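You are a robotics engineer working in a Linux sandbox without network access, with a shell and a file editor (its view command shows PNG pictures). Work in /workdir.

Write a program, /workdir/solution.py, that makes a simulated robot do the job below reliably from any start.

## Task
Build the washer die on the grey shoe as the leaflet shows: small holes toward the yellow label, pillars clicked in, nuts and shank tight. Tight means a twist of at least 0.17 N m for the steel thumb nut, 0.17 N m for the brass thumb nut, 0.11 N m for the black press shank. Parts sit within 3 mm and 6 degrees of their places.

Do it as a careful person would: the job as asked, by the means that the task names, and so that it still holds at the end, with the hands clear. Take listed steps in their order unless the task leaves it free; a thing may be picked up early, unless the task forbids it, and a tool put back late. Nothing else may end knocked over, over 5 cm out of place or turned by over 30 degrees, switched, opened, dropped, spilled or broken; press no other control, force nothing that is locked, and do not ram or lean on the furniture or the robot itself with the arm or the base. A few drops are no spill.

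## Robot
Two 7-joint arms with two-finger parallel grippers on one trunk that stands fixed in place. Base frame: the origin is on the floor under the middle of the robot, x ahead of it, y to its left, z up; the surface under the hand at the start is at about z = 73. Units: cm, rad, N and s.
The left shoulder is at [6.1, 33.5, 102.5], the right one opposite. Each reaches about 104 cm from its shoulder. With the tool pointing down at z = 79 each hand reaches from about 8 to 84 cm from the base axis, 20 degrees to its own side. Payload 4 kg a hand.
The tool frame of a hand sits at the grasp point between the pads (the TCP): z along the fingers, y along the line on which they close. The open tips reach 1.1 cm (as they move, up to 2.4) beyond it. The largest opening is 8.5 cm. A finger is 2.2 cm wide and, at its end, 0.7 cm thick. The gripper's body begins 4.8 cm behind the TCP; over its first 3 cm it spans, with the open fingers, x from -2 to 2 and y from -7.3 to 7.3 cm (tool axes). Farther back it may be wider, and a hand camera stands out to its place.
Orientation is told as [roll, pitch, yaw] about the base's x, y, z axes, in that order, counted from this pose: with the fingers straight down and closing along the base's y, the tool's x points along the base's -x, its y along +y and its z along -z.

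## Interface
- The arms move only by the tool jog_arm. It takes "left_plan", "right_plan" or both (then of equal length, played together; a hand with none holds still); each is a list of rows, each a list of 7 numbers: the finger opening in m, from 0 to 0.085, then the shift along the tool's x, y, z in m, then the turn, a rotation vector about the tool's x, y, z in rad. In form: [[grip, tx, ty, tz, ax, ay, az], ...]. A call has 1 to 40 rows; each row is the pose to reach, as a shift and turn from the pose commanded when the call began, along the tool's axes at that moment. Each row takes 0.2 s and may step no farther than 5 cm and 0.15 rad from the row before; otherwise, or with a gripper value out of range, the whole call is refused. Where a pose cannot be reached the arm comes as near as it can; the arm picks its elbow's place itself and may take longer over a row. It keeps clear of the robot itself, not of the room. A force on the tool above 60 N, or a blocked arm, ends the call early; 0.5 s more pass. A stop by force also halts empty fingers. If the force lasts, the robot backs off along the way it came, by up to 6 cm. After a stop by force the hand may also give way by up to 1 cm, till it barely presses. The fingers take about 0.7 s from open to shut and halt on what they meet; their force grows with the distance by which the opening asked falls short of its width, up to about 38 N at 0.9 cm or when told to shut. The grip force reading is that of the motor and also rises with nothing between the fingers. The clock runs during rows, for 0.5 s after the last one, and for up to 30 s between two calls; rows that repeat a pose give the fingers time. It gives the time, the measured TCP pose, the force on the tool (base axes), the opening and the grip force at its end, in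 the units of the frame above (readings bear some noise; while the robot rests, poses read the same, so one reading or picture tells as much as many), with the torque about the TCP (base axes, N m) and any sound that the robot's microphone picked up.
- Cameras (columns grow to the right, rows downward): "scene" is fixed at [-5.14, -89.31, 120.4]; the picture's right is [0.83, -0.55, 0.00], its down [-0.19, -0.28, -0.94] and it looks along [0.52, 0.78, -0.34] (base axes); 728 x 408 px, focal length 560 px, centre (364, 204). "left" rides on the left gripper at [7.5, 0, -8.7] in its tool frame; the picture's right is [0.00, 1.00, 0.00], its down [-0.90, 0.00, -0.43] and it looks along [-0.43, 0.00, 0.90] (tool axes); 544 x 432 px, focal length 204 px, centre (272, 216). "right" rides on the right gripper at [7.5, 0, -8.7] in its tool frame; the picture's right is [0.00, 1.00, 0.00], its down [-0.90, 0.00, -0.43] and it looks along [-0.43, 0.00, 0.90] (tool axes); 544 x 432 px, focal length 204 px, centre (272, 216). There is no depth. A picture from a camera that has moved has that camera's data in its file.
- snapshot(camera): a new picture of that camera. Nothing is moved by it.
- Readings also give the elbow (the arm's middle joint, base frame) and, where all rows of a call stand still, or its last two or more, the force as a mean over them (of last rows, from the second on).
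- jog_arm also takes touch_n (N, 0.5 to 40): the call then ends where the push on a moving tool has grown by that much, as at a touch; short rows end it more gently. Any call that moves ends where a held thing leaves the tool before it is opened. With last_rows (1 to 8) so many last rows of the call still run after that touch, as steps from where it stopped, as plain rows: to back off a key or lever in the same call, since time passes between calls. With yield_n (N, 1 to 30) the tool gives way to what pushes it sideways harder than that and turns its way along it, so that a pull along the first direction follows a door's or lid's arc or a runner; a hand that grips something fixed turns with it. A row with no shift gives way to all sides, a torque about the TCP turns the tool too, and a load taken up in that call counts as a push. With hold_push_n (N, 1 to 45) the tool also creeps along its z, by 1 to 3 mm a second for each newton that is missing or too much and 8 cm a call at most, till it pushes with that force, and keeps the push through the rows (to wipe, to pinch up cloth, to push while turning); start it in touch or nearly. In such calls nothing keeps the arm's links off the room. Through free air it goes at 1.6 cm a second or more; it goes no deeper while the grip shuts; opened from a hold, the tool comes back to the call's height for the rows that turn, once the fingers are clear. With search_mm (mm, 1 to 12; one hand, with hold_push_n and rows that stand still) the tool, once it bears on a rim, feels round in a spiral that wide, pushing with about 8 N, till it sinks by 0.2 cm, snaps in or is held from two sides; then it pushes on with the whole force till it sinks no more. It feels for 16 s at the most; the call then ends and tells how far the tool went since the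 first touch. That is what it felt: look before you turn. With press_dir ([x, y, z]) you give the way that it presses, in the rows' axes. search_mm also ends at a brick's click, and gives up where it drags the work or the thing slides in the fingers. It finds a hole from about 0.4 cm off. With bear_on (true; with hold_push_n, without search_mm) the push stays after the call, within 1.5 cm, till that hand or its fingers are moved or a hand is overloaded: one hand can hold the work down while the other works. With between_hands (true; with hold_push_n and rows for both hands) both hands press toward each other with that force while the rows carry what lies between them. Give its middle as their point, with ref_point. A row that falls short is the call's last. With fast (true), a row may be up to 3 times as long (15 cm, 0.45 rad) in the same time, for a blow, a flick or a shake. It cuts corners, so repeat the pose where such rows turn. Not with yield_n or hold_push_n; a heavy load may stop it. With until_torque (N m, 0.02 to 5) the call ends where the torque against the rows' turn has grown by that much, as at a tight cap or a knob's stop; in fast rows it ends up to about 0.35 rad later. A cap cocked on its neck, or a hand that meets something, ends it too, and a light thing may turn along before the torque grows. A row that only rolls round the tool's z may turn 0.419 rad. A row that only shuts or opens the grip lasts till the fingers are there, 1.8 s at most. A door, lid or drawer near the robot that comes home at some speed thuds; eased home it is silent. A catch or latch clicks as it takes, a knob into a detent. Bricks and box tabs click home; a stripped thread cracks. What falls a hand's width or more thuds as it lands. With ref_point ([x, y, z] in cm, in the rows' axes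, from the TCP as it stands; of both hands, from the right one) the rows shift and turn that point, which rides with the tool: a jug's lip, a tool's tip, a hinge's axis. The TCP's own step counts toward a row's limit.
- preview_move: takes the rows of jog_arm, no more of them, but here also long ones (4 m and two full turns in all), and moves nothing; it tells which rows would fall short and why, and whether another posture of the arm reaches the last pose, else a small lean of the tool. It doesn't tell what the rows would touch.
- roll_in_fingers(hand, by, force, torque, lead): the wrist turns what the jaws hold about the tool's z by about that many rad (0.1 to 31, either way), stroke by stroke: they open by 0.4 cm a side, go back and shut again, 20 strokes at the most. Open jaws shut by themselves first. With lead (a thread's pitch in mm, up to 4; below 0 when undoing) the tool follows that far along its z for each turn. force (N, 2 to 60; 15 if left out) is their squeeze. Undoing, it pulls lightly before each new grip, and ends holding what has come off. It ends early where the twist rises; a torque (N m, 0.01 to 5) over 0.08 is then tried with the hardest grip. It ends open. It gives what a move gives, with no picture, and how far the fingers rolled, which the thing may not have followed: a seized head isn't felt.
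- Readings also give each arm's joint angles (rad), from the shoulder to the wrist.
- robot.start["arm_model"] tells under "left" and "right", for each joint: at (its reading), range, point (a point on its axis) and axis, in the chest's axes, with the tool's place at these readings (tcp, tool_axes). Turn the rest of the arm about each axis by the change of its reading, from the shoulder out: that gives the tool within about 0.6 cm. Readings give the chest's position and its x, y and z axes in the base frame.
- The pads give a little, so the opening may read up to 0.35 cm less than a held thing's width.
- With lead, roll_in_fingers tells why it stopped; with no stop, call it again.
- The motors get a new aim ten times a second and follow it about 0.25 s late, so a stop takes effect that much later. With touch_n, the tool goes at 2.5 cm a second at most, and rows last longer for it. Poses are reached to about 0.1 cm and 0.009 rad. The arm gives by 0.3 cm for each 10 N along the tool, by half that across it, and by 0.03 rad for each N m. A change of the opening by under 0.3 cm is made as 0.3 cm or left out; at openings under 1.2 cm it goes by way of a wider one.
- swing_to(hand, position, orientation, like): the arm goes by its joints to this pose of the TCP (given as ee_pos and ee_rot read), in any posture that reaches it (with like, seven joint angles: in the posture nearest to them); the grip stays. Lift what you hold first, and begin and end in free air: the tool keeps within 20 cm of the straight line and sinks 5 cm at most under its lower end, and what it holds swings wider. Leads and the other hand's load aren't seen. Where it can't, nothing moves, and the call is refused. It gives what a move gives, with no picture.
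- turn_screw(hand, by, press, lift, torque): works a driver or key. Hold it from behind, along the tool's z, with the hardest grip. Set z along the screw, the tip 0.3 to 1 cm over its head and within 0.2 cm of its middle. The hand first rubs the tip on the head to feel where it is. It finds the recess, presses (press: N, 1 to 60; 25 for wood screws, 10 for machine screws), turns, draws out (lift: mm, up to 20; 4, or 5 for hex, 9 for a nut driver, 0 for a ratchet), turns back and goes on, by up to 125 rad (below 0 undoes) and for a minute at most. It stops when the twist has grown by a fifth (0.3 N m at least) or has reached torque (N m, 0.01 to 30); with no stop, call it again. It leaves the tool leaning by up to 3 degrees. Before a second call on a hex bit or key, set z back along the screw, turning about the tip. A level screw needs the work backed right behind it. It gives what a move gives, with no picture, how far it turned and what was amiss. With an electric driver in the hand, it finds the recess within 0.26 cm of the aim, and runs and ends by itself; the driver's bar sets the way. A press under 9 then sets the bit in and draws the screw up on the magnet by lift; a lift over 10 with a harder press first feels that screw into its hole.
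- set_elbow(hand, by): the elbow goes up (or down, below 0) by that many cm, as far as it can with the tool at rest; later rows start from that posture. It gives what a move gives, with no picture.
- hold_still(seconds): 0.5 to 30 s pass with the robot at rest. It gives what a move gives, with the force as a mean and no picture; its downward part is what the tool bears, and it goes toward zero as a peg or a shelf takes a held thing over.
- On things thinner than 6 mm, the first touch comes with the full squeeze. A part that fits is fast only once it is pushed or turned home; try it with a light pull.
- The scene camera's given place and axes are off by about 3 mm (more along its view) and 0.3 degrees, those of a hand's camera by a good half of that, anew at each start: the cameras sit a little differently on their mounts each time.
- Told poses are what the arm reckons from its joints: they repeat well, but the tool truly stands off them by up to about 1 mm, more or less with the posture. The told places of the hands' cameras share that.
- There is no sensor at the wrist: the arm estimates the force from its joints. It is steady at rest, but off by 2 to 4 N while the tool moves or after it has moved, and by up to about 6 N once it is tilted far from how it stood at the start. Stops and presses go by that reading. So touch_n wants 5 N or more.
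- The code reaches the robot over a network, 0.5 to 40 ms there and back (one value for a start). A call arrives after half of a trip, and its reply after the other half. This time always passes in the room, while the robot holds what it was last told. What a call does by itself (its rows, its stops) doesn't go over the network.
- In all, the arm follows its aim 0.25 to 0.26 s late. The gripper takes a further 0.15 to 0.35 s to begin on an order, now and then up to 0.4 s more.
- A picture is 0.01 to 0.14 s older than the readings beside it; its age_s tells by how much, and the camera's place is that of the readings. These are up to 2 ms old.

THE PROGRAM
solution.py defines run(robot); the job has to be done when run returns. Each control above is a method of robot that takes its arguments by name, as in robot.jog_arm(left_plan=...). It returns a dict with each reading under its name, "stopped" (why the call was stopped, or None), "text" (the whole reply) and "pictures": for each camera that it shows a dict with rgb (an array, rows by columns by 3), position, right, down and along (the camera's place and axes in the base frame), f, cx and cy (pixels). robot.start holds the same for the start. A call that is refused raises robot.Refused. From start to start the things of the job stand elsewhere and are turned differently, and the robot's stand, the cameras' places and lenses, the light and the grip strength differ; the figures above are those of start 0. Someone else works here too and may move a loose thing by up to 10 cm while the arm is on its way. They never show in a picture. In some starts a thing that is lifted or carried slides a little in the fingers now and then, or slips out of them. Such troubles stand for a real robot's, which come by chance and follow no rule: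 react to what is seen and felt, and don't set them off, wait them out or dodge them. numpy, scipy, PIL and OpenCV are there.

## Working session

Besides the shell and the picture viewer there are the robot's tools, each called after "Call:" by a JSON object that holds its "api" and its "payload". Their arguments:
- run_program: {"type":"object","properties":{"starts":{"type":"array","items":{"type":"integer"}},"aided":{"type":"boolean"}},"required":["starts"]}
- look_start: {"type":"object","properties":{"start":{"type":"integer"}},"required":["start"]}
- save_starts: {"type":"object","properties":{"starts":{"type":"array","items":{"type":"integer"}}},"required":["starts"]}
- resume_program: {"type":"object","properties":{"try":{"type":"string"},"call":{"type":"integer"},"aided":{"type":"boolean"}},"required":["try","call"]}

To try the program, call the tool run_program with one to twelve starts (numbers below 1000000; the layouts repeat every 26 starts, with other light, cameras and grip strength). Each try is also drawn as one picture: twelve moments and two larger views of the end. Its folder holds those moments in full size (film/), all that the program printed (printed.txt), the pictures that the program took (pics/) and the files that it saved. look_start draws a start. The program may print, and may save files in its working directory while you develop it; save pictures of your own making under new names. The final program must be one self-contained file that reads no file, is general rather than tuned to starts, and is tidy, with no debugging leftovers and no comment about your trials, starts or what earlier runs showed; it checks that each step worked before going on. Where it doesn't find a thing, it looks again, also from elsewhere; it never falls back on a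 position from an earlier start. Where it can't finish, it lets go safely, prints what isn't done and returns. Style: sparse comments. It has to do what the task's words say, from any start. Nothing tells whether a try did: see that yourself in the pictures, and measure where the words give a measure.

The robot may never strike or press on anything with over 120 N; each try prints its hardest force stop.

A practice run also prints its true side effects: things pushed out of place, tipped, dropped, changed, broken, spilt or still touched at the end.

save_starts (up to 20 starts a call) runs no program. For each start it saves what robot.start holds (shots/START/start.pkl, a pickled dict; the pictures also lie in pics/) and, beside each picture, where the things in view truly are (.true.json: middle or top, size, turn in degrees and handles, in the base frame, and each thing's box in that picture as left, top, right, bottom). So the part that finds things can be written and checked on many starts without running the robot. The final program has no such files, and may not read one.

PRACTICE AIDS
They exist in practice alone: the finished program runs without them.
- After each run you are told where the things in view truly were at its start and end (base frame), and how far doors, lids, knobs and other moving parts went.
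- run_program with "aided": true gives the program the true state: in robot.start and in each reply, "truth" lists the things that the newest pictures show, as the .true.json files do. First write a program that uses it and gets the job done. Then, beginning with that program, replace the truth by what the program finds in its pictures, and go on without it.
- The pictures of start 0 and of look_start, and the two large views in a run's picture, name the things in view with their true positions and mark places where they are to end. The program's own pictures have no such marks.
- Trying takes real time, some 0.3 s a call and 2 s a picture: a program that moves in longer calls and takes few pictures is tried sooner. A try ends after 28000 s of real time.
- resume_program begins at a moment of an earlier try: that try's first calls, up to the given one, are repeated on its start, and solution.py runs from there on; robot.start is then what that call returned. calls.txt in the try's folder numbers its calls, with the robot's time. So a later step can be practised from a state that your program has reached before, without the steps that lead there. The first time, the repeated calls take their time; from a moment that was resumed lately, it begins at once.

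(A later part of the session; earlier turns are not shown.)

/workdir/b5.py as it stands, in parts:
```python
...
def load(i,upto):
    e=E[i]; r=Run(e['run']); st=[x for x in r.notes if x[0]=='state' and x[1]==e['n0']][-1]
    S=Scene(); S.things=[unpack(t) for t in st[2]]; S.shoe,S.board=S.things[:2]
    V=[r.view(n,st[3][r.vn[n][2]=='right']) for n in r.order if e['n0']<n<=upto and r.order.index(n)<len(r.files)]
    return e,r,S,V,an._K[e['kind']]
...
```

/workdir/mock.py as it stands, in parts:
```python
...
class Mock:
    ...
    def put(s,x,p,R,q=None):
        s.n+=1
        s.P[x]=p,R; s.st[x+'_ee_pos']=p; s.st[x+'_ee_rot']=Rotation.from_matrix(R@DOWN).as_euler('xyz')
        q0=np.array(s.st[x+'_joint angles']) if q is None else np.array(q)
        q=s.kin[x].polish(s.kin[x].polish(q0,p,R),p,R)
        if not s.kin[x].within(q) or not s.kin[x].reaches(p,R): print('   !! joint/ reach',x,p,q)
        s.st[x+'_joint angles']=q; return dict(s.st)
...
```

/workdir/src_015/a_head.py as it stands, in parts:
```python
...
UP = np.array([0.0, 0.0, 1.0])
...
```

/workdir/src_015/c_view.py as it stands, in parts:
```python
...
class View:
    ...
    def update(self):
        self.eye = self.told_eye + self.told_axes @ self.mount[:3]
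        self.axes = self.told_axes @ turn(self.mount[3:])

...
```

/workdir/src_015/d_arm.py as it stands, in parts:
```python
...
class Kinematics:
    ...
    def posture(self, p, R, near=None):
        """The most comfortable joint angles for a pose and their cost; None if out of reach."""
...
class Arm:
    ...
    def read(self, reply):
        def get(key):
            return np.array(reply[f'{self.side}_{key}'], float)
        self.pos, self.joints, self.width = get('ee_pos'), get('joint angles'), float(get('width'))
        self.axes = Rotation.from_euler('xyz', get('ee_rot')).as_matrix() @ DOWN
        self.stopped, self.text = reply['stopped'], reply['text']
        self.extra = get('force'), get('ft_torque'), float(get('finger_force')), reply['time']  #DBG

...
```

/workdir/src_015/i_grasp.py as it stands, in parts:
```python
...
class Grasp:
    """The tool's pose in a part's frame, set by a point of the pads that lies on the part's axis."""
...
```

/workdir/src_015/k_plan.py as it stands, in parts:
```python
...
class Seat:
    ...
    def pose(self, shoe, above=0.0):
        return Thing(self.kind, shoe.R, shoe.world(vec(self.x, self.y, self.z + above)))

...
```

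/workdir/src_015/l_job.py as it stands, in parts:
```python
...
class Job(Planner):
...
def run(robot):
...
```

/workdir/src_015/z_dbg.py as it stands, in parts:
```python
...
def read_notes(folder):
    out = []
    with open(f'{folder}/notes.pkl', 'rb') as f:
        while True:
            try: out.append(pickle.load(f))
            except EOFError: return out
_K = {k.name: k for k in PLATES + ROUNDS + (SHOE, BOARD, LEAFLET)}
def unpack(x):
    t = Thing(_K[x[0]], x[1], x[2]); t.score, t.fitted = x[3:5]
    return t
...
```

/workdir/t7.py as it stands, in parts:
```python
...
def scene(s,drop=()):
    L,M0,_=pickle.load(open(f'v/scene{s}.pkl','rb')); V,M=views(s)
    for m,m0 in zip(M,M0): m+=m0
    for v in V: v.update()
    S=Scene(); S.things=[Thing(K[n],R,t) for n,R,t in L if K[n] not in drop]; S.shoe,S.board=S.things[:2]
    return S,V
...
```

```bash
cd /workdir && sed -n 110,255p src/d_arm.py; cat mock.py; cat an.py
```

```text
    def __init__(self, robot, side):
        self.robot, self.side = robot, side
        self.kin = Kinematics(robot.start, side)
        self.mount = np.zeros(6)
        self.grip, self.load, self.clicks = OPEN, None, 0
        self.read(robot.start)
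        self.aim, self.aim_axes = self.pos.copy(), self.axes.copy()

    def read(self, reply):
        def get(key):
            return np.array(reply[f'{self.side}_{key}'], float)
        self.pos, self.joints, self.width = get('ee_pos'), get('joint angles'), float(get('width'))
        self.axes = Rotation.from_euler('xyz', get('ee_rot')).as_matrix() @ DOWN
        self.stopped, self.text = reply['stopped'], reply['text']
        self.extra = get('force'), get('ft_torque'), float(get('finger_force')), reply['time']  #DBG

    def call(self, name, p, R, **args):
        """Makes a call that is meant to end at a pose."""
        before = self.pos
        try:
            self.read(getattr(self.robot, name)(**args))
        except self.robot.Refused as refusal:
            log('refused', refusal)  #DBG
            raise Trouble(f'the {self.side} arm cannot go there: {refusal}') from None
        trace(self, name, args)  #DBG
        self.clicks += 'snap' in self.text or 'click' in self.text
        way = unit(p - self.aim)
        self.aim, self.aim_axes = p, R
        if self.stopped:
            self.aim = p + way * ((self.pos - p) @ way)
            self.catch_up(0.4)
        if self.load and self.width < self.load.width - 0.6:
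            kind, self.load = self.load.kind, None
            raise Lost('slipped out', kind, (before + self.pos) / 2)

    def catch_up(self, slack=0.2):
        """In free air the measured pose tells where the commanded one is."""
        self.aim = np.where(np.abs(self.pos - self.aim) > slack, self.pos, self.aim)
        if np.abs(self.axes - self.aim_axes).max() > 0.03:
            self.aim_axes = self.axes

    def follow(self, poses, **options):
        """Runs one row for each pose; True if nothing stopped it."""
        rows = [[self.grip / 100, *((p - self.aim) @ self.aim_axes / 100).tolist(),
                 *Rotation.from_matrix(self.aim_axes.T @ R).as_rotvec().tolist()] for p, R in poses]
        self.call('jog_arm', *poses[-1], **{self.side + '_plan': rows}, **options)
        return not self.stopped

    def move(self, p=None, R=None, grip=None, step=2.0, rest=0, **options):
        p = self.aim if p is None else np.array(p, float)
        R = self.aim_axes if R is None else R
        self.grip = self.grip if grip is None else float(np.clip(grip, 0, OPEN))
        shift, spin = p - self.aim, Rotation.from_matrix(R @ self.aim_axes.T).as_rotvec()
        n = int(min(40 - rest, np.ceil(max(np.linalg.norm(shift) / step, np.linalg.norm(spin) / 0.1, 0.1))))
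        shares = [k / n for k in range(1, n + 1)] + [1] * rest
        return self.follow([(self.aim + s * shift, turn(s * spin) @ self.aim_axes) for s in shares], **options)

    def lift(self, by, step=2.0):
        self.move(vec(*self.aim[:2], self.pos[2] + by), step=step)
        self.catch_up()

    def lower(self, z, step=0.25, force=6):
        """Goes down to a height; False if it meets something, felt twice at the same place."""
        last = None
        for _ in range(5):
            if self.move(vec(*self.aim[:2], z), step=step, touch_n=force) or self.pos[2] < z + 0.08:
                return True
            if last is not None and self.pos[2] > last - 0.15:
                break
            last = self.pos[2]
        return False

    def ease(self):
        """Stops pushing on whatever holds the tool off its aim."""
        off = self.pos - self.aim
        if np.abs(off).max() > 0.13:
            self.move(self.pos - np.clip(off, -0.06, 0.06), step=0.3)

    def fingers(self, width):
        self.move(grip=width, rest=1)

    def swing(self, p, R, q, splits=2):
        """Goes by the joints; a long or refused way is taken in halves."""
        if not splits or np.abs(q - self.joints).max() < 2.6:
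            try:
                rpy = Rotation.from_matrix(R @ DOWN).as_euler('xyz')
                self.call('swing_to', p, R, hand=self.side, position=p.tolist(), orientation=rpy.tolist(),
                          like=q.tolist())
            except Trouble as trouble:
                if not splits or isinstance(trouble, Lost):
                    raise
            else:
                self.catch_up(0.3)
                if np.linalg.norm(self.pos - p) > 1.0:
                    raise Trouble(f'the {self.side} arm was stopped on its way')
                return
        half = (self.joints + q) / 2
        self.swing(*self.kin.forward(half)[:2], half, splits - 1)
        self.swing(p, R, q, splits - 1)

    def legs(self, p0, q0, p1, R1, q1, depth=3):
        """Splits a swing into as many legs as keep the tool near the straight line."""
        tcp, tool = self.kin.forward((q0 + q1) / 2)[:2]
        middle = (p0 + p1) / 2
        off = tcp - middle
        if depth == 0 or (-0.8 < off[2] < 3 and np.linalg.norm(off) < 6):
            return [(p1, R1, q1)]
        q = self.kin.polish((q0 + q1) / 2, middle, tool)
        if np.linalg.norm(self.kin.forward(q)[0] - middle) > 0.3 or not self.kin.within(q):
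            return [(p1, R1, q1)]
        return self.legs(p0, q0, middle, tool, q, depth - 1) + self.legs(middle, q, p1, R1, q1, depth - 1)

    def press(self, force, more=0.0):
        """Presses down with a force, and then by so many N more; ends just off the work."""
        self.move(rest=7, hold_push_n=force, press_dir=(-UP @ self.aim_axes).tolist())
        self.aim = vec(*self.aim[:2], self.pos[2] - self.GIVE * force)
        if more:
            self.move(self.aim - UP * self.GIVE * more, step=0.15, rest=3)
        self.lift(1.0, 1.0)

    def rock(self, axis):
        """Bears down on the load while rocking it about a level axis."""
        p = vec(*self.aim[:2], self.pos[2])
        R, tilts = self.aim_axes, (0, 0) + (0.035, 0.035, -0.035, -0.035) * 8 + (0, 0)
        depths = np.r_[0.6, np.linspace(1.15, 1.6, len(tilts) - 1)]
        self.follow([(p - UP * depth, turn(axis * tilt) @ R) for depth, tilt in zip(depths, tilts)])
        self.move(vec(*p[:2], self.pos[2]), R, step=0.5)

    def roll(self, by, **options):
        """Turns what is between the fingers; gives how far they rolled."""
        self.call('roll_in_fingers', self.aim, self.aim_axes, hand=self.side, by=by, **options)
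        self.grip, self.aim, self.aim_axes = self.width, self.pos, self.axes
        told = re.search(r'fingers rolled: (-?[\d.]+)', self.text)
        return abs(float(told.group(1))) if told else 0.0

    def look(self):
        reply = self.robot.snapshot(camera=self.side)
        picture = reply['pictures'][self.side]
        rows, columns = np.indices(np.shape(picture['rgb'])[:2])
        fingers = (rows > 240) & (np.abs(columns - picture['cx']) > 8 * self.width - 1)
        view = View(picture, self.mount, fingers | (rows > 345))
        note_view(self, view, reply)  #DBG
        return view


import sys,glob,pickle,time
for f in sorted(glob.glob('/workdir/src/[a-y]*.py'))+['/workdir/src/z_dbg.py']: exec(compile(open(f).read(),f,'exec'))
K={k.name:k for k in PLATES+ROUNDS+(SHOE,BOARD,LEAFLET)}
class Mock:
    class Refused(Exception): pass
    def __init__(s,start):
        s.start=start; s.st=dict(start); s.st['text']=''; s.kin={x:Kinematics(start,x) for x in ('left','right')}
        s.P={x:(np.array(start[x+'_ee_pos'],float),Rotation.from_euler('xyz',start[x+'_ee_rot']).as_matrix()@DOWN) for x in s.kin}
        s.hold=0; s.n=0
    def put(s,x,p,R,q=None):
        s.n+=1
        s.P[x]=p,R; s.st[x+'_ee_pos']=p; s.st[x+'_ee_rot']=Rotation.from_matrix(R@DOWN).as_euler('xyz')
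        q0=np.array(s.st[x+'_joint angles']) if q is None else np.array(q)
        q=s.kin[x].polish(s.kin[x].polish(q0,p,R),p,R)
        if not s.kin[x].within(q) or not s.kin[x].reaches(p,R): print('   !! joint/ reach',x,p,q)
        s.st[x+'_joint angles']=q; return dict(s.st)
    def swing_to(s,hand,position,orientation,like): return s.put(hand,np.array(position),Rotation.from_euler('xyz',orientation).as_matrix()@DOWN,like)
    def jog_arm(s,left_plan=None,right_plan=None,**o):
        x='left' if left_plan else 'right'; rows=np.array(left_plan or right_plan); p,R=s.P[x]
        d=np.diff(np.vstack([np.zeros(7),rows]),axis=0)
        assert len(rows)<=40 and np.linalg.norm(d[:,1:4],axis=1).max()<=.05 and np.linalg.norm(d[:,4:],axis=1).max()<=.15
        r=rows[-1]; s.st[x+'_width']=max(r[0]*100,s.hold if r[0]==0 else 0)
        s.st['text']='snap' if o.get('hold_push_n') else ''
        if o.get('touch_n') and r[0]==0 and not s.hold: r[1:4]*=.5
        return s.put(x,p+R@r[1:4]*100,R@turn(r[4:]))
    def roll_in_fingers(s,hand,**o): r=dict(s.st); r['text']='fingers rolled: 40 rose to the torque'; return r
    def snapshot(s,camera):
        p,R=s.P[camera]
        return {'pictures':{camera:dict(rgb=np.full((432,544,3),128,np.uint8),position=p+R@CAMERA,right=R@vec(0,1,0),down=R@vec(-.9,0,-.43),along=R@vec(-.43,0,.9),f=204,cx=272,cy=216)}}
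def trace(*a): pass
def note_view(*a): pass
def checkpoint(*a): pass
_log=log
def log(*a,**k):
    if a[0] in('MOVE','TROUBLE','LOST','look failed'): _log(f'{time.time()-_T0:.0f}s',*a,**k)
def forced_drop(*a): pass
def note(*a): pass
def mk(s):
    R=Mock(pickle.load(open(f'shots/{s}/start.pkl','rb'))); job=Job(R)
    L,M0,_=pickle.load(open(f'v/scene{s}.pkl','rb')); S=job.scene
    S.things=[Thing(K[n],r,t) for n,r,t in L]; S.shoe,S.board=S.things[:2]
    def loc(m): R.hold=m.grasp.width; return True
    job.locate=loc; job.search=lambda *a: None; job.survey=lambda: None; job.sits=lambda *a: True; job.regard=lambda *a: 0
    job.active=job.arms[1]
    return R,job
if __name__=='__main__':
  for s in map(int,sys.argv[1:]):
    R,job=mk(s); print('START',s,job.scene.shoe,[k.name for k in job.scene.missing()])
    for a in job.arms: job.park(a)
    while 1:
        try: job.build(); break
        except Stuck as e:
            print('   STUCK',e); job.active.load=None
            next(x for st in job.steps for x in st if not x.done).done=True
    job.clear_away()
    print('calls',R.n)
import sys,glob,pickle,time
for f in sorted(glob.glob('/workdir/src/[a-y]*.py'))+['/workdir/src/z_dbg.py']: exec(compile(open(f).read(),f,'exec'))
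from mont import mont
from PIL import Image
NM={'steel die plate':DIE,'small die ring':SMALL_RING,'large die ring':LARGE_RING,'blue stripper plate':STRIPPER,'long punch plate':HOLDER,'green spacer plate':SPACER,'red top plate':TOP,'small round punch':SMALL_PUNCH,'large round punch':LARGE_PUNCH,'yellow die spring':SPRING,'brass guide bush':BUSH,'steel thumb nut':STEEL_NUT,'brass thumb nut':BRASS_NUT,'guide pillar':PILLAR,'black press shank':SHANK,'press shank':SHANK}
RGB=True
class Run:
    def __init__(s,name):
        s.dir=f'/workdir/runs/{name}'; s.notes=read_notes(s.dir); s.vn={x[1]:x for x in s.notes if x[0]=='view'}
        s.files=sorted(glob.glob(s.dir+'/pics/*.png'),key=lambda f:int(os.path.basename(f).split('_')[0])); s.files=[f for f in s.files if not os.path.basename(f).startswith('000')]
        s.order=sorted(s.vn)
    def view(s,n,mount,blind=True):
        x=s.vn[n]; pic=dict(x[4]); pic['rgb']=np.array(Image.open(s.files[s.order.index(n)]).convert('RGB'))
        rows,columns=np.indices(pic['rgb'].shape[:2])
        v=View(pic,mount,((rows>240)&(np.abs(columns-pic['cx'])>8*x[3]-1))|(rows>345) if blind else None); v.n=n; v.rgb=pic['rgb'] if RGB else None
        return v
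    def truth(s,n,thing):
        T=[t for t in s.vn[n][5] or [] if NM.get(t['name']) is thing.kind]
        return min(T,key=lambda t:np.linalg.norm(t['centre']-thing.middle)) if T else None
def draw(v,objs,half=40,k=4,lab='',at=None,others=()):
    uv0=v.project(objs[0].middle if at is None else at); M=np.array([[k,0,-k*(uv0[0]-half)],[0,k,-k*(uv0[1]-half)]])
    im=cv2.warpAffine(v.rgb[...,::-1].copy(),M,(int(2*half*k),int(2*half*k)),flags=cv2.INTER_CUBIC)
    for o,c in zip(objs,[(255,0,255),(0,255,0),(255,255,0),(0,255,255)]*9):
        for q in v.project(seen_edges(o,v,others)[0])@M[:,:2].T+M[:,2]: cv2.circle(im,(int(round(q[0])),int(round(q[1]))),1,c,-1)
    cv2.putText(im,lab,(2,12),0,.45,(0,255,0)); return im
```

Call:
{"api": "save_starts", "payload": {"starts": [13,14,15,16,17,18,19,20,21,22,23,24]}}

```text
shots/13: start.pkl, pics/000_scene.true.json, pics/000_right.true.json, pics/000_left.true.json
shots/14: start.pkl, pics/000_scene.true.json, pics/000_right.true.json, pics/000_left.true.json
shots/15: start.pkl, pics/000_scene.true.json, pics/000_right.true.json, pics/000_left.true.json
shots/16: start.pkl, pics/000_scene.true.json, pics/000_right.true.json, pics/000_left.true.json
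shots/17: start.pkl, pics/000_scene.true.json, pics/000_right.true.json, pics/000_left.true.json
shots/18: start.pkl, pics/000_scene.true.json, pics/000_right.true.json, pics/000_left.true.json
shots/19: start.pkl, pics/000_scene.true.json, pics/000_right.true.json, pics/000_left.true.json
shots/20: start.pkl, pics/000_scene.true.json, pics/000_right.true.json, pics/000_left.true.json
shots/21: start.pkl, pics/000_scene.true.json, pics/000_right.true.json, pics/000_left.true.json
shots/22: start.pkl, pics/000_scene.true.json, pics/000_right.true.json, pics/000_left.true.json
shots/23: start.pkl, pics/000_scene.true.json, pics/000_right.true.json, pics/000_left.true.json
shots/24: start.pkl, pics/000_scene.true.json, pics/000_right.true.json, pics/000_left.true.json
```

```bash
cd /workdir && cat > st.py <<'E'
# at(run, n): mock job in the state of the last checkpoint at or before call n
exec(open('/workdir/mock.py').read().split("if __name__")[0])
def at(run,n):
    s=int(run.split('start')[1]); R=Mock(pickle.load(open(f'/workdir/shots/{s}/start.pkl','rb'))); job=Job(R)
    x=[x for x in read_notes(f'/workdir/runs/{run}') if x[0]=='state' and x[1]<=n][-1]
    _,_,things,mounts,done,side,arms,lost=x[:8]
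    S=job.scene; S.things=[unpack(t) for t in things]; S.shoe,S.board=S.things[:2]
    for a,st in zip(job.arms,arms):
        q=a.kin.posture(st[0],st[1])[0]
        a.read(R.put(a.side,st[0],st[1],q)); a.aim,a.aim_axes,a.grip=st[:3]; a.width=R.st[a.side+'_width']=a.grip
        if st[4]:
            a.load=Grasp.__new__(Grasp); vars(a.load).update(st[4],kind=_K[st[4]['kind']]); R.hold=a.width=R.st[a.side+'_width']=a.load.width
        if a.side==side: job.active=a
    fitted=[t for t in S.things if t.fitted]
    for step,d in zip(job.steps,done):
        for s,(x,s.done) in zip(step,d):
            if x: s.thing=min((t for t in fitted if t.kind is s.kind),key=lambda t:np.linalg.norm(t.t-s.pose(S.shoe).t))
    def loc(m): R.hold=m.grasp.width; return True
    job.locate=loc; job.search=lambda *a: None; job.survey=lambda: None; job.sits=lambda *a: True; job.regard=lambda *a: 0
    return R,job
E
cat > t13.py <<'E'
exec(open('/workdir/st.py').read())
R,job=at('015_start13',583); a=job.active
print(a.side,a.pos,a.joints)
for z in range(0,25,3): print(z,np.linalg.norm(a.pos+UP*z-a.kin.wrist*a.axes[:,2]-a.kin.shoulder))
for t in job.scene.things: print(t)
E
python3 t13.py
```

```text
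left [75.52 40.19 77.69] [-0.21  1.26 -0.42  0.6   0.41  1.33 -0.04]
0 70.17390764773354
3 70.50019714424873
6 70.95194345613966
9 71.52676955538074
12 72.22173665769775
15 73.03341515141643
18 73.95796246182317
21 74.99120411308081
24 76.12871453765031
<shoe [57.33  8.96 75.6 ] tilt 0 yaw -90.1 s 0.67>
<board [ 62.41 -22.46  74.35] tilt 0 yaw -90.8 s 0.69>
<leaflet [85.37 12.26 86.21] tilt 28 yaw -2.4 s 0.97>
<top plate [59.47 39.22 73.6 ] tilt 0 yaw -105.0 s 0.83>
<spacer plate [69.38  9.69 73.4 ] tilt 0 yaw 97.5 s 0.62>
<brass thumb nut [ 55.85 -35.11  74.6 ] tilt 0 yaw 0.0 s 0.75>
<brass thumb nut [ 58.87 -17.41  74.6 ] tilt 0 yaw -0.0 s 0.74>
<large punch [ 85.22 -13.69  75.44] tilt 0 yaw -0.0 s 0.57>
<press shank [ 61.95 -21.72  75.1 ] tilt 90 yaw -98.0 s 0.66>
<small punch [ 45.74 -21.19  75.43] tilt 0 yaw -0.0 s 0.39>
<die plate [57.33  8.96 75.8 ] tilt 0 yaw -90.1 s 0.00>
<large die ring [58.23  8.96 75.8 ] tilt 0 yaw -90.1 s 0.00>
<small die ring [55.93  8.96 75.8 ] tilt 0 yaw -90.1 s 0.00>
<stripper plate [57.33  8.96 76.9 ] tilt 0 yaw -90.1 s 0.00>
<steel thumb nut [57.33 12.96 78.1 ] tilt 0 yaw -90.1 s 0.00>
<steel thumb nut [57.32  4.96 78.1 ] tilt 0 yaw -90.1 s 0.00>
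<guide pillar [57.32  0.96 78.6 ] tilt 0 yaw -90.1 s 0.00>
<guide pillar [57.34 16.96 78.6 ] tilt 0 yaw -90.1 s 0.00>
<die spring [57.32  0.96 77.2 ] tilt 0 yaw -90.1 s 0.00>
<die spring [57.34 16.96 77.2 ] tilt 0 yaw -90.1 s 0.00>
<guide bush [57.32  0.96 81.17] tilt 0 yaw -90.1 s 0.00>
<guide bush [57.34 16.96 81.16] tilt 0 yaw -90.1 s 0.00>
```

```bash
cd /workdir && grep -E "^MOVE|^  set|^  seen" runs/015_start20/log.txt | cut -c1-230 | sed -n 1,24p; echo; grep -E "^MOVE|^  set" runs/015_start18/log.txt | cut -c1-230 | sed -n 1,40p
```

```text
MOVE <die plate [44.1  19.08 73.6 ] tilt 0 yaw 107.6 s 0.77> right seat cost 0.04 slant 0 across 0 low 0.2 play 1.8
  seen <die plate [44.24 18.95 73.6 ] tilt 0 yaw 107.5 s 0.73> moved [ 0.14 -0.13 -0.  ]
MOVE <large die ring [44.   -6.67 73.6 ] tilt 0 yaw 0.0 s 0.70> right seat cost 0.34 slant 0 across 0 low 0.55 play 1.8
  seen <large die ring [44.05 -6.72 73.6 ] tilt 0 yaw 0.0 s 0.67> moved [ 0.06 -0.05 -0.  ]
MOVE <small die ring [ 65.03 -13.94  73.8 ] tilt 90 yaw -94.4 s 0.42> left <small die ring [39.4 -4.  73.8] tilt 90 yaw 180.0 s 0.00> cost 4.62 slant 0.85 across -0.7 low -0.77 play 1.8
  seen <small die ring [ 65.03 -13.88  73.8 ] tilt 90 yaw -90.4 s 0.47> moved [ 0.01  0.06 -0.  ]
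  set small die ring [0.02 0.   0.02]
MOVE <small die ring [39.42 -4.   73.8 ] tilt 90 yaw 180.0 s 1.00> left <small die ring [39.4 -4.  73.8] tilt 90 yaw 180.0 s 0.00> cost 3.36 slant 0.68 across -0.7 low -0.58 play 1.8
  seen <small die ring [39.46 -3.98 73.8 ] tilt 90 yaw -1.7 s 0.74> moved [ 0.04  0.02 -0.  ]
  set small die ring [-0.01  0.01  0.01]
MOVE <small die ring [39.39 -3.99 73.8 ] tilt 90 yaw 180.0 s 1.00> left <small die ring [39.4 -4.  73.8] tilt 90 yaw 180.0 s 0.00> cost 3.36 slant 0.68 across -0.7 low -0.58 play 1.8
  seen <small die ring [39.35 -3.97 73.8 ] tilt 90 yaw 1.5 s 0.72> moved [-0.04  0.02 -0.  ]
  set small die ring [ 0.02 -0.   -0.  ]
MOVE <small die ring [39.42 -4.   73.8 ] tilt 90 yaw 180.0 s 1.00> left <small die ring [39.4 -4.  73.8] tilt 90 yaw 180.0 s 0.00> cost 3.36 slant 0.68 across -0.7 low -0.58 play 1.8
  seen <small die ring [39.43 -3.97 73.8 ] tilt 90 yaw -4.1 s 0.78> moved [ 0.01  0.03 -0.  ]
  set small die ring [ 0.01  0.03 -0.01]
MOVE <small die ring [39.41 -3.97 73.8 ] tilt 90 yaw 180.0 s 1.00> left <small die ring [39.4 -4.  73.8] tilt 90 yaw 180.0 s 0.00> cost 3.36 slant 0.68 across -0.7 low -0.58 play 1.8
  seen <small die ring [39.43 -3.94 73.8 ] tilt 90 yaw 2.1 s 0.74> moved [ 0.02  0.03 -0.  ]
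  set small die ring [-0.01  0.01 -0.  ]
MOVE <small die ring [39.39 -3.99 73.8 ] tilt 90 yaw 180.0 s 1.00> left <small die ring [39.4 -4.  73.8] tilt 90 yaw 180.0 s 0.00> cost 3.36 slant 0.68 across -0.7 low -0.58 play 1.8
  seen <small die ring [39.48 -3.94 73.8 ] tilt 90 yaw -3.8 s 0.74> moved [ 0.09  0.05 -0.  ]
  set small die ring [-0.01  0.04 -0.  ]
MOVE <small die ring [39.39 -3.96 73.8 ] tilt 90 yaw 180.0 s 1.00> left <small die ring [39.4 -4.  73.8] tilt 90 yaw 180.0 s 0.00> cost 3.36 slant 0.68 across -0.7 low -0.58 play 1.8
  seen <small die ring [39.45 -3.89 73.8 ] tilt 90 yaw 2.3 s 0.75> moved [ 0.06  0.07 -0.  ]

MOVE <die plate [53.16 33.32 73.6 ] tilt 0 yaw -83.4 s 0.82> left seat cost 0.02 slant 0 across 0 low 0.2 play 1.8
MOVE <large die ring [ 89.97 -20.51  73.6 ] tilt 0 yaw 0.0 s 0.73> right <large die ring [42.  12.  73.6] tilt 0 yaw 165.0 s 0.00> cost 2.65 slant 0.5 across 0.5 low 0.19 play 1.8
  set large die ring [ 0.04  0.01 -0.01]
MOVE <large die ring [42.04 12.01 73.6 ] tilt 0 yaw 165.0 s 1.00> left seat cost 0.45 slant 0 across 0 low 0.55 play 1.8
MOVE <large die ring [42.36 11.84 73.6 ] tilt 0 yaw 0.0 s 0.77> left seat cost 0.25 slant 0 across 0 low 0.55 play 1.8
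MOVE <small die ring [ 55.72 -21.91  74.5 ] tilt 0 yaw 0.0 s 0.81> right seat cost 0.61 slant 0 across 0 low 0.55 play 1.8
MOVE <stripper plate [52.4  53.15 73.5 ] tilt 0 yaw -84.6 s 0.77> left seat cost 0.02 slant 0 across 0 low 0.2 play 1.8
MOVE <steel thumb nut [46.72  2.46 73.7 ] tilt 0 yaw 0.0 s 0.68> left <steel thumb nut [38.   6.  73.7] tilt 0 yaw 15.0 s 0.00> cost 0.02 slant 0 across 0 low 0.45 play 1.8
  set steel thumb nut [-0.02  0.02  0.01]
MOVE <steel thumb nut [37.98  6.02 73.7 ] tilt 0 yaw 15.0 s 1.00> left <steel thumb nut [38.   6.  73.7] tilt 0 yaw 15.0 s 0.00> cost 0.03 slant 0 across 0 low 0.45 play 1.8
  set steel thumb nut [ 0.02 -0.01  0.02]
MOVE <steel thumb nut [38.02  5.99 73.7 ] tilt 0 yaw 15.0 s 1.00> left <steel thumb nut [38.   6.  73.7] tilt 0 yaw 15.0 s 0.00> cost 0.03 slant 0 across 0 low 0.45 play 1.8
  set steel thumb nut [-0.01  0.04 -0.  ]
MOVE <steel thumb nut [37.99  6.04 73.7 ] tilt 0 yaw 15.0 s 1.00> left <steel thumb nut [38.   6.  73.7] tilt 0 yaw 15.0 s 0.00> cost 0.03 slant 0 across 0 low 0.45 play 1.8
  set steel thumb nut [ 0.01 -0.01 -0.05]
MOVE <steel thumb nut [38.01  5.99 73.7 ] tilt 0 yaw 15.0 s 1.00> left <steel thumb nut [38.   6.  73.7] tilt 0 yaw 15.0 s 0.00> cost 0.03 slant 0 across 0 low 0.45 play 1.8
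  set steel thumb nut [-0.01  0.04 -0.  ]
MOVE <steel thumb nut [37.99  6.04 73.7 ] tilt 0 yaw 15.0 s 1.00> left <steel thumb nut [38.   6.  73.7] tilt 0 yaw 15.0 s 0.00> cost 0.03 slant 0 across 0 low 0.45 play 1.8
MOVE <steel thumb nut [38.43  5.76 73.7 ] tilt 0 yaw 0.0 s 0.62> left <steel thumb nut [38.   6.  73.7] tilt 0 yaw 15.0 s 0.00> cost 0.03 slant 0 across 0 low 0.45 play 1.8
  set steel thumb nut [-0.01  0.02 -0.  ]
MOVE <steel thumb nut [37.99  6.02 73.7 ] tilt 0 yaw 15.0 s 1.00> left <steel thumb nut [38.   6.  73.7] tilt 0 yaw 15.0 s 0.00> cost 0.03 slant 0 across 0 low 0.45 play 1.8
  set steel thumb nut [ 0.01  0.04 -0.02]
MOVE <steel thumb nut [38.01  6.04 73.7 ] tilt 0 yaw 15.0 s 1.00> left <steel thumb nut [38.   6.  73.7] tilt 0 yaw 15.0 s 0.00> cost 0.03 slant 0 across 0 low 0.45 play 1.8
  set steel thumb nut [0.01 0.01 0.01]
MOVE <steel thumb nut [38.01  6.01 73.7 ] tilt 0 yaw 15.0 s 1.00> left <steel thumb nut [38.   6.  73.7] tilt 0 yaw 15.0 s 0.00> cost 0.03 slant 0 across 0 low 0.45 play 1.8
  set steel thumb nut [ 0.01 -0.03  0.04]
MOVE <steel thumb nut [38.01  5.97 73.7 ] tilt 0 yaw 15.0 s 1.00> left <steel thumb nut [38.   6.  73.7] tilt 0 yaw 15.0 s 0.00> cost 0.03 slant 0 across 0 low 0.45 play 1.8
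  set steel thumb nut [-0.04  0.02 -0.  ]
MOVE <steel thumb nut [37.96  6.02 73.7 ] tilt 0 yaw 15.0 s 1.00> left <steel thumb nut [38.   6.  73.7] tilt 0 yaw 15.0 s 0.00> cost 0.03 slant 0 across 0 low 0.45 play 1.8
  set steel thumb nut [ 0.01 -0.01 -0.  ]
MOVE <steel thumb nut [38.01  5.99 73.7 ] tilt 0 yaw 15.0 s 1.00> left <steel thumb nut [38.   6.  73.7] tilt 0 yaw 15.0 s 0.00> cost 0.03 slant 0 across 0 low 0.45 play 1.8
  set steel thumb nut [ 0.03  0.05 -0.  ]
MOVE <steel thumb nut [38.04  6.05 73.7 ] tilt 0 yaw 15.0 s 1.00> left <steel thumb nut [38.   6.  73.7] tilt 0 yaw 15.0 s 0.00> cost 0.03 slant 0 across 0 low 0.45 play 1.8
  set steel thumb nut [ 0.01  0.03 -0.  ]
MOVE <steel thumb nut [38.01  6.03 73.7 ] tilt 0 yaw 15.0 s 1.00> left <steel thumb nut [38.   6.  73.7] tilt 0 yaw 15.0 s 0.00> cost 0.03 slant 0 across 0 low 0.45 play 1.8
  set steel thumb nut [0.01 0.02 0.01]
```

```bash
cd /workdir && cat src/e_kinds.py
```

```text
# ---------------------------------------------------------------- the things

class Kind:
    """hold: height over the foot at which the finger tips take the part; slant: how far the hand may lean in fitting it."""

    def __init__(self, name, solid, colour, count=1, hold=0.2, slant=0.0, two_ended=False):
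        self.name, self.solid, self.colour, self.count = name, solid, colour, count
        self.hold, self.slant, self.two_ended = hold, slant, two_ended
        self.round = len(solid.boxes) == 0
        self.side_solid = Solid(rods=solid.rods, pitch=0.2, outline=True) if self.round else solid
        self.height = solid.rods[:, 4].max() if self.round else solid.boxes[0, 5]
        self.lying = min(map(rot_y, PI / 2 + np.arange(-15, 16) / 100), key=lambda R: ((solid.middle - solid.points) @ R[2]).max())


def turned(*steps, bore=0):
    """A turned part from (radius, top) steps."""
    tops = [0] + [top for _, top in steps]
    rods = [(0, 0, r, z0, z1) for (r, z1), z0 in zip(steps, tops)]
    return Solid(rods=rods, bores=[(0, 0, bore, 0, tops[-1])] if bore else (), pitch=0.2)


def plate(length, thick, holes, rods=()):
    return Solid([(-length / 2, length / 2, -2.7, 2.7, 0, thick)], rods, [(*h, 0, thick) for h in holes])


def pair(x, *rest):
    return [(x, 0, *rest), (-x, 0, *rest)]


# Ranges of lightness, yellowness and redness.
COLOURS = {'grey': ((-0.65, 2), (-0.25, 0.22), (-0.08, 0.1)), 'black': ((-4, -0.45), (-0.25, 0.25), (-0.08, 0.1)),
           'brass': ((-2, 2), (0.35, 2), (-0.12, 0.12)), 'yellow': ((-2, 2), (0.6, 2), (-0.5, -0.1)),
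           'gold': ((-2, 2), (0.35, 2), (-0.2, 0.15)),
           'red': ((-2, 2), (0, 2), (0.4, 2)), 'green': ((-2, 2), (-0.25, 0.4), (-1, -0.25)),
           'blue': ((-2, 2), (-2, -0.35), (-0.4, 0.1)), 'any': ((-9, 9),) * 3}
STUD_X, PILLAR_X, LARGE_Y, SMALL_Y = 4.0, 8.0, 0.9, -1.4
RACK_Y, RACK_FLOOR, RACK_TOP = 8.82, 0.9, 2.7

SHOE = Kind('shoe', Solid([(-10.5, 10.5, -4.5, 4.5, 0, 2.2), (10.5, 12.85, -1.15, 1.15, 0, 0.5),
                           (-12.85, -10.5, -1.15, 1.15, 0, 0.5)],
                          pair(STUD_X, 0.39, 2.2, 5.2) + pair(11.7, 0.45, 0.5, 1.0),
                          pair(PILLAR_X, 0.85, 0.6, 2.2)), 'grey')
BOARD = Kind('board', Solid([(-13.5, 13.5, -11, 11, 0, 0.9), (-12.15, 12.15, 7.06, 10.58, 0.9, RACK_TOP)],
                            [(x, 2.55, 0.73, 0.9, RACK_TOP) for x in (-10, -4)],
                            [(x, RACK_Y, r, 0.9, RACK_TOP) for x, r in
                             ((-10.5, 0.85), (-5.5, 0.85), (-0.5, 0.62), (4.5, 0.93), (10, 0.62))], 0.35), 'any')
LEAFLET = Kind('leaflet', Solid([(0, 0.15, -21.1, 21.1, 0, 29.7)], pitch=0.5), 'any')
LEAFLET_LEAN = 0.48
LEAFLET.solid.lumps.append(np.array(list(itertools.product((13, 19.5), (-21.1, 21.1), (0, 24)))) @ rot_y(LEAFLET_LEAN))
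DIE = Kind('die plate', plate(10.4, 1.2, pair(STUD_X, 0.44) + [(0, LARGE_Y, 1.28), (0, SMALL_Y, 0.85)]), 'grey')
STRIPPER = Kind('stripper plate',
                plate(10.4, 1.0, pair(STUD_X, 0.44) + [(0, LARGE_Y, 0.98), (0, SMALL_Y, 0.49)]), 'blue')
SPACER = Kind('spacer plate',
              plate(10.4, 0.8, pair(STUD_X, 0.44) + [(0, LARGE_Y, 1.3), (0, -1.46, 0.85)]), 'green', hold=0.16)
HOLDER = Kind('punch plate', plate(20, 1.2, pair(PILLAR_X, 1.19) + [(0, LARGE_Y, 0.93), (0, SMALL_Y, 0.63)],
                                   pair(STUD_X, 0.39, 1.2, 4.2)), 'grey')
TOP = Kind('top plate', plate(20, 1.2, pair(PILLAR_X, 1.19) + pair(STUD_X, 0.44) + [(0, 0, 0.62)]), 'red')
LARGE_RING = Kind('large die ring', turned((1.25, 1.2), bore=0.89), 'black', 1, 0.55, two_ended=True)
SMALL_RING = Kind('small die ring', turned((0.8, 1.2), bore=0.4), 'black', 1, 0.55, two_ended=True)
STEEL_NUT = Kind('steel thumb nut', turned((1.2, 1.4), bore=0.44), 'grey', 2, 0.45, two_ended=True)
BRASS_NUT = Kind('brass thumb nut', turned((1.2, 1.4), bore=0.44), 'gold', 2, 0.5, two_ended=True)
PILLAR = Kind('guide pillar', turned((0.6, 0.2), (0.8, 9.8), (0.6, 10)), 'any', 2, 6.5, 0.8, True)
SPRING = Kind('die spring', turned((1.27, 4.0), bore=0.92), 'yellow', 2, 2.1, 0.55, True)
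SPRING.side_solid = Solid(rods=[(0, 0, 1.22, 0.1, 3.9)], pitch=0.2, outline=True, coiled=True)
BUSH = Kind('guide bush', turned((1.48, 0.6), (1.14, 3.93), bore=0.85), 'brass', 2, 1.6, 0.55)
LARGE_PUNCH = Kind('large punch', turned((0.9, 4.1), (1.2, 4.87)), 'grey', 1, 3.9, 0.3)
SMALL_PUNCH = Kind('small punch', turned((0.4, 2.0), (0.6, 4.1), (0.75, 4.87)), 'grey', 1, 3.9, 0.8)
SHANK = Kind('press shank', turned((0.52, 0.92), (1.2, 5.05)), 'black', 1, 3.0)

PLATES = (DIE, STRIPPER, SPACER, HOLDER, TOP)
RINGS = (LARGE_RING, SMALL_RING)
POLISHED = (PILLAR, BUSH, LARGE_PUNCH, SMALL_PUNCH)
ROUNDS = (*RINGS, STEEL_NUT, BRASS_NUT, SPRING, BUSH, LARGE_PUNCH, SMALL_PUNCH, SHANK, PILLAR)


class Thing:
    """A kind at a pose: R holds its axes as columns, t is the middle of its foot."""

    def __init__(self, kind, R, t):
        self.kind, self.R, self.t = kind, np.array(R), np.array(t, float)
        self.solid = kind.solid if abs(R[2, 2]) > 0.7 else kind.side_solid
        self.score, self.fitted = 0.0, False

    def world(self, p):
        return p @ self.R.T + self.t

    def local(self, p):
        return (p - self.t) @ self.R

    def distance(self, p, hollow=True):
        return self.solid.distance(self.local(p), hollow)

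    def copy(self, kind=None):
        return Thing(kind or self.kind, self.R, self.t)

    def moved(self, shift):
        return Thing(self.kind, self.R, self.t + shift)

    def spun(self, angle):
        return Thing(self.kind, self.R @ rot_z(angle), self.t)

    def reversed(self):
        return Thing(self.kind, self.R @ rot_y(PI), self.world(UP * self.kind.height))

    def tilted(self, spin):
        R = turn(spin) @ self.R
        return Thing(self.kind, R, self.middle - R @ self.solid.middle)

    def righted(self, share):
        """The thing with that share of its tilt taken away."""
        return self.tilted(unit(np.cross(self.R[:, 2], UP)) * self.tilt * share)

    def carried(self, before, after):
        """The thing as it goes along when another one moves from before to after."""
        return Thing(self.kind, after.R @ before.R.T @ self.R, after.world(before.local(self.t)))

    @property
    def middle(self):
        return self.world(self.solid.middle)

    @property
    def yaw(self):
        return np.arctan2(self.R[1, 0], self.R[0, 0])

    @property
    def tilt(self):
        return np.arccos(np.clip(self.R[2, 2], -1, 1))

    @property
    def level(self):
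        return abs(self.R[2, 2]) > 0.998

    def __repr__(self):  #DBG
        return f'<{self.kind.name} {self.middle.round(2)} tilt {np.degrees(self.tilt):.0f} yaw {np.degrees(self.yaw):.1f} s {self.score:.2f}>'  #DBG
```

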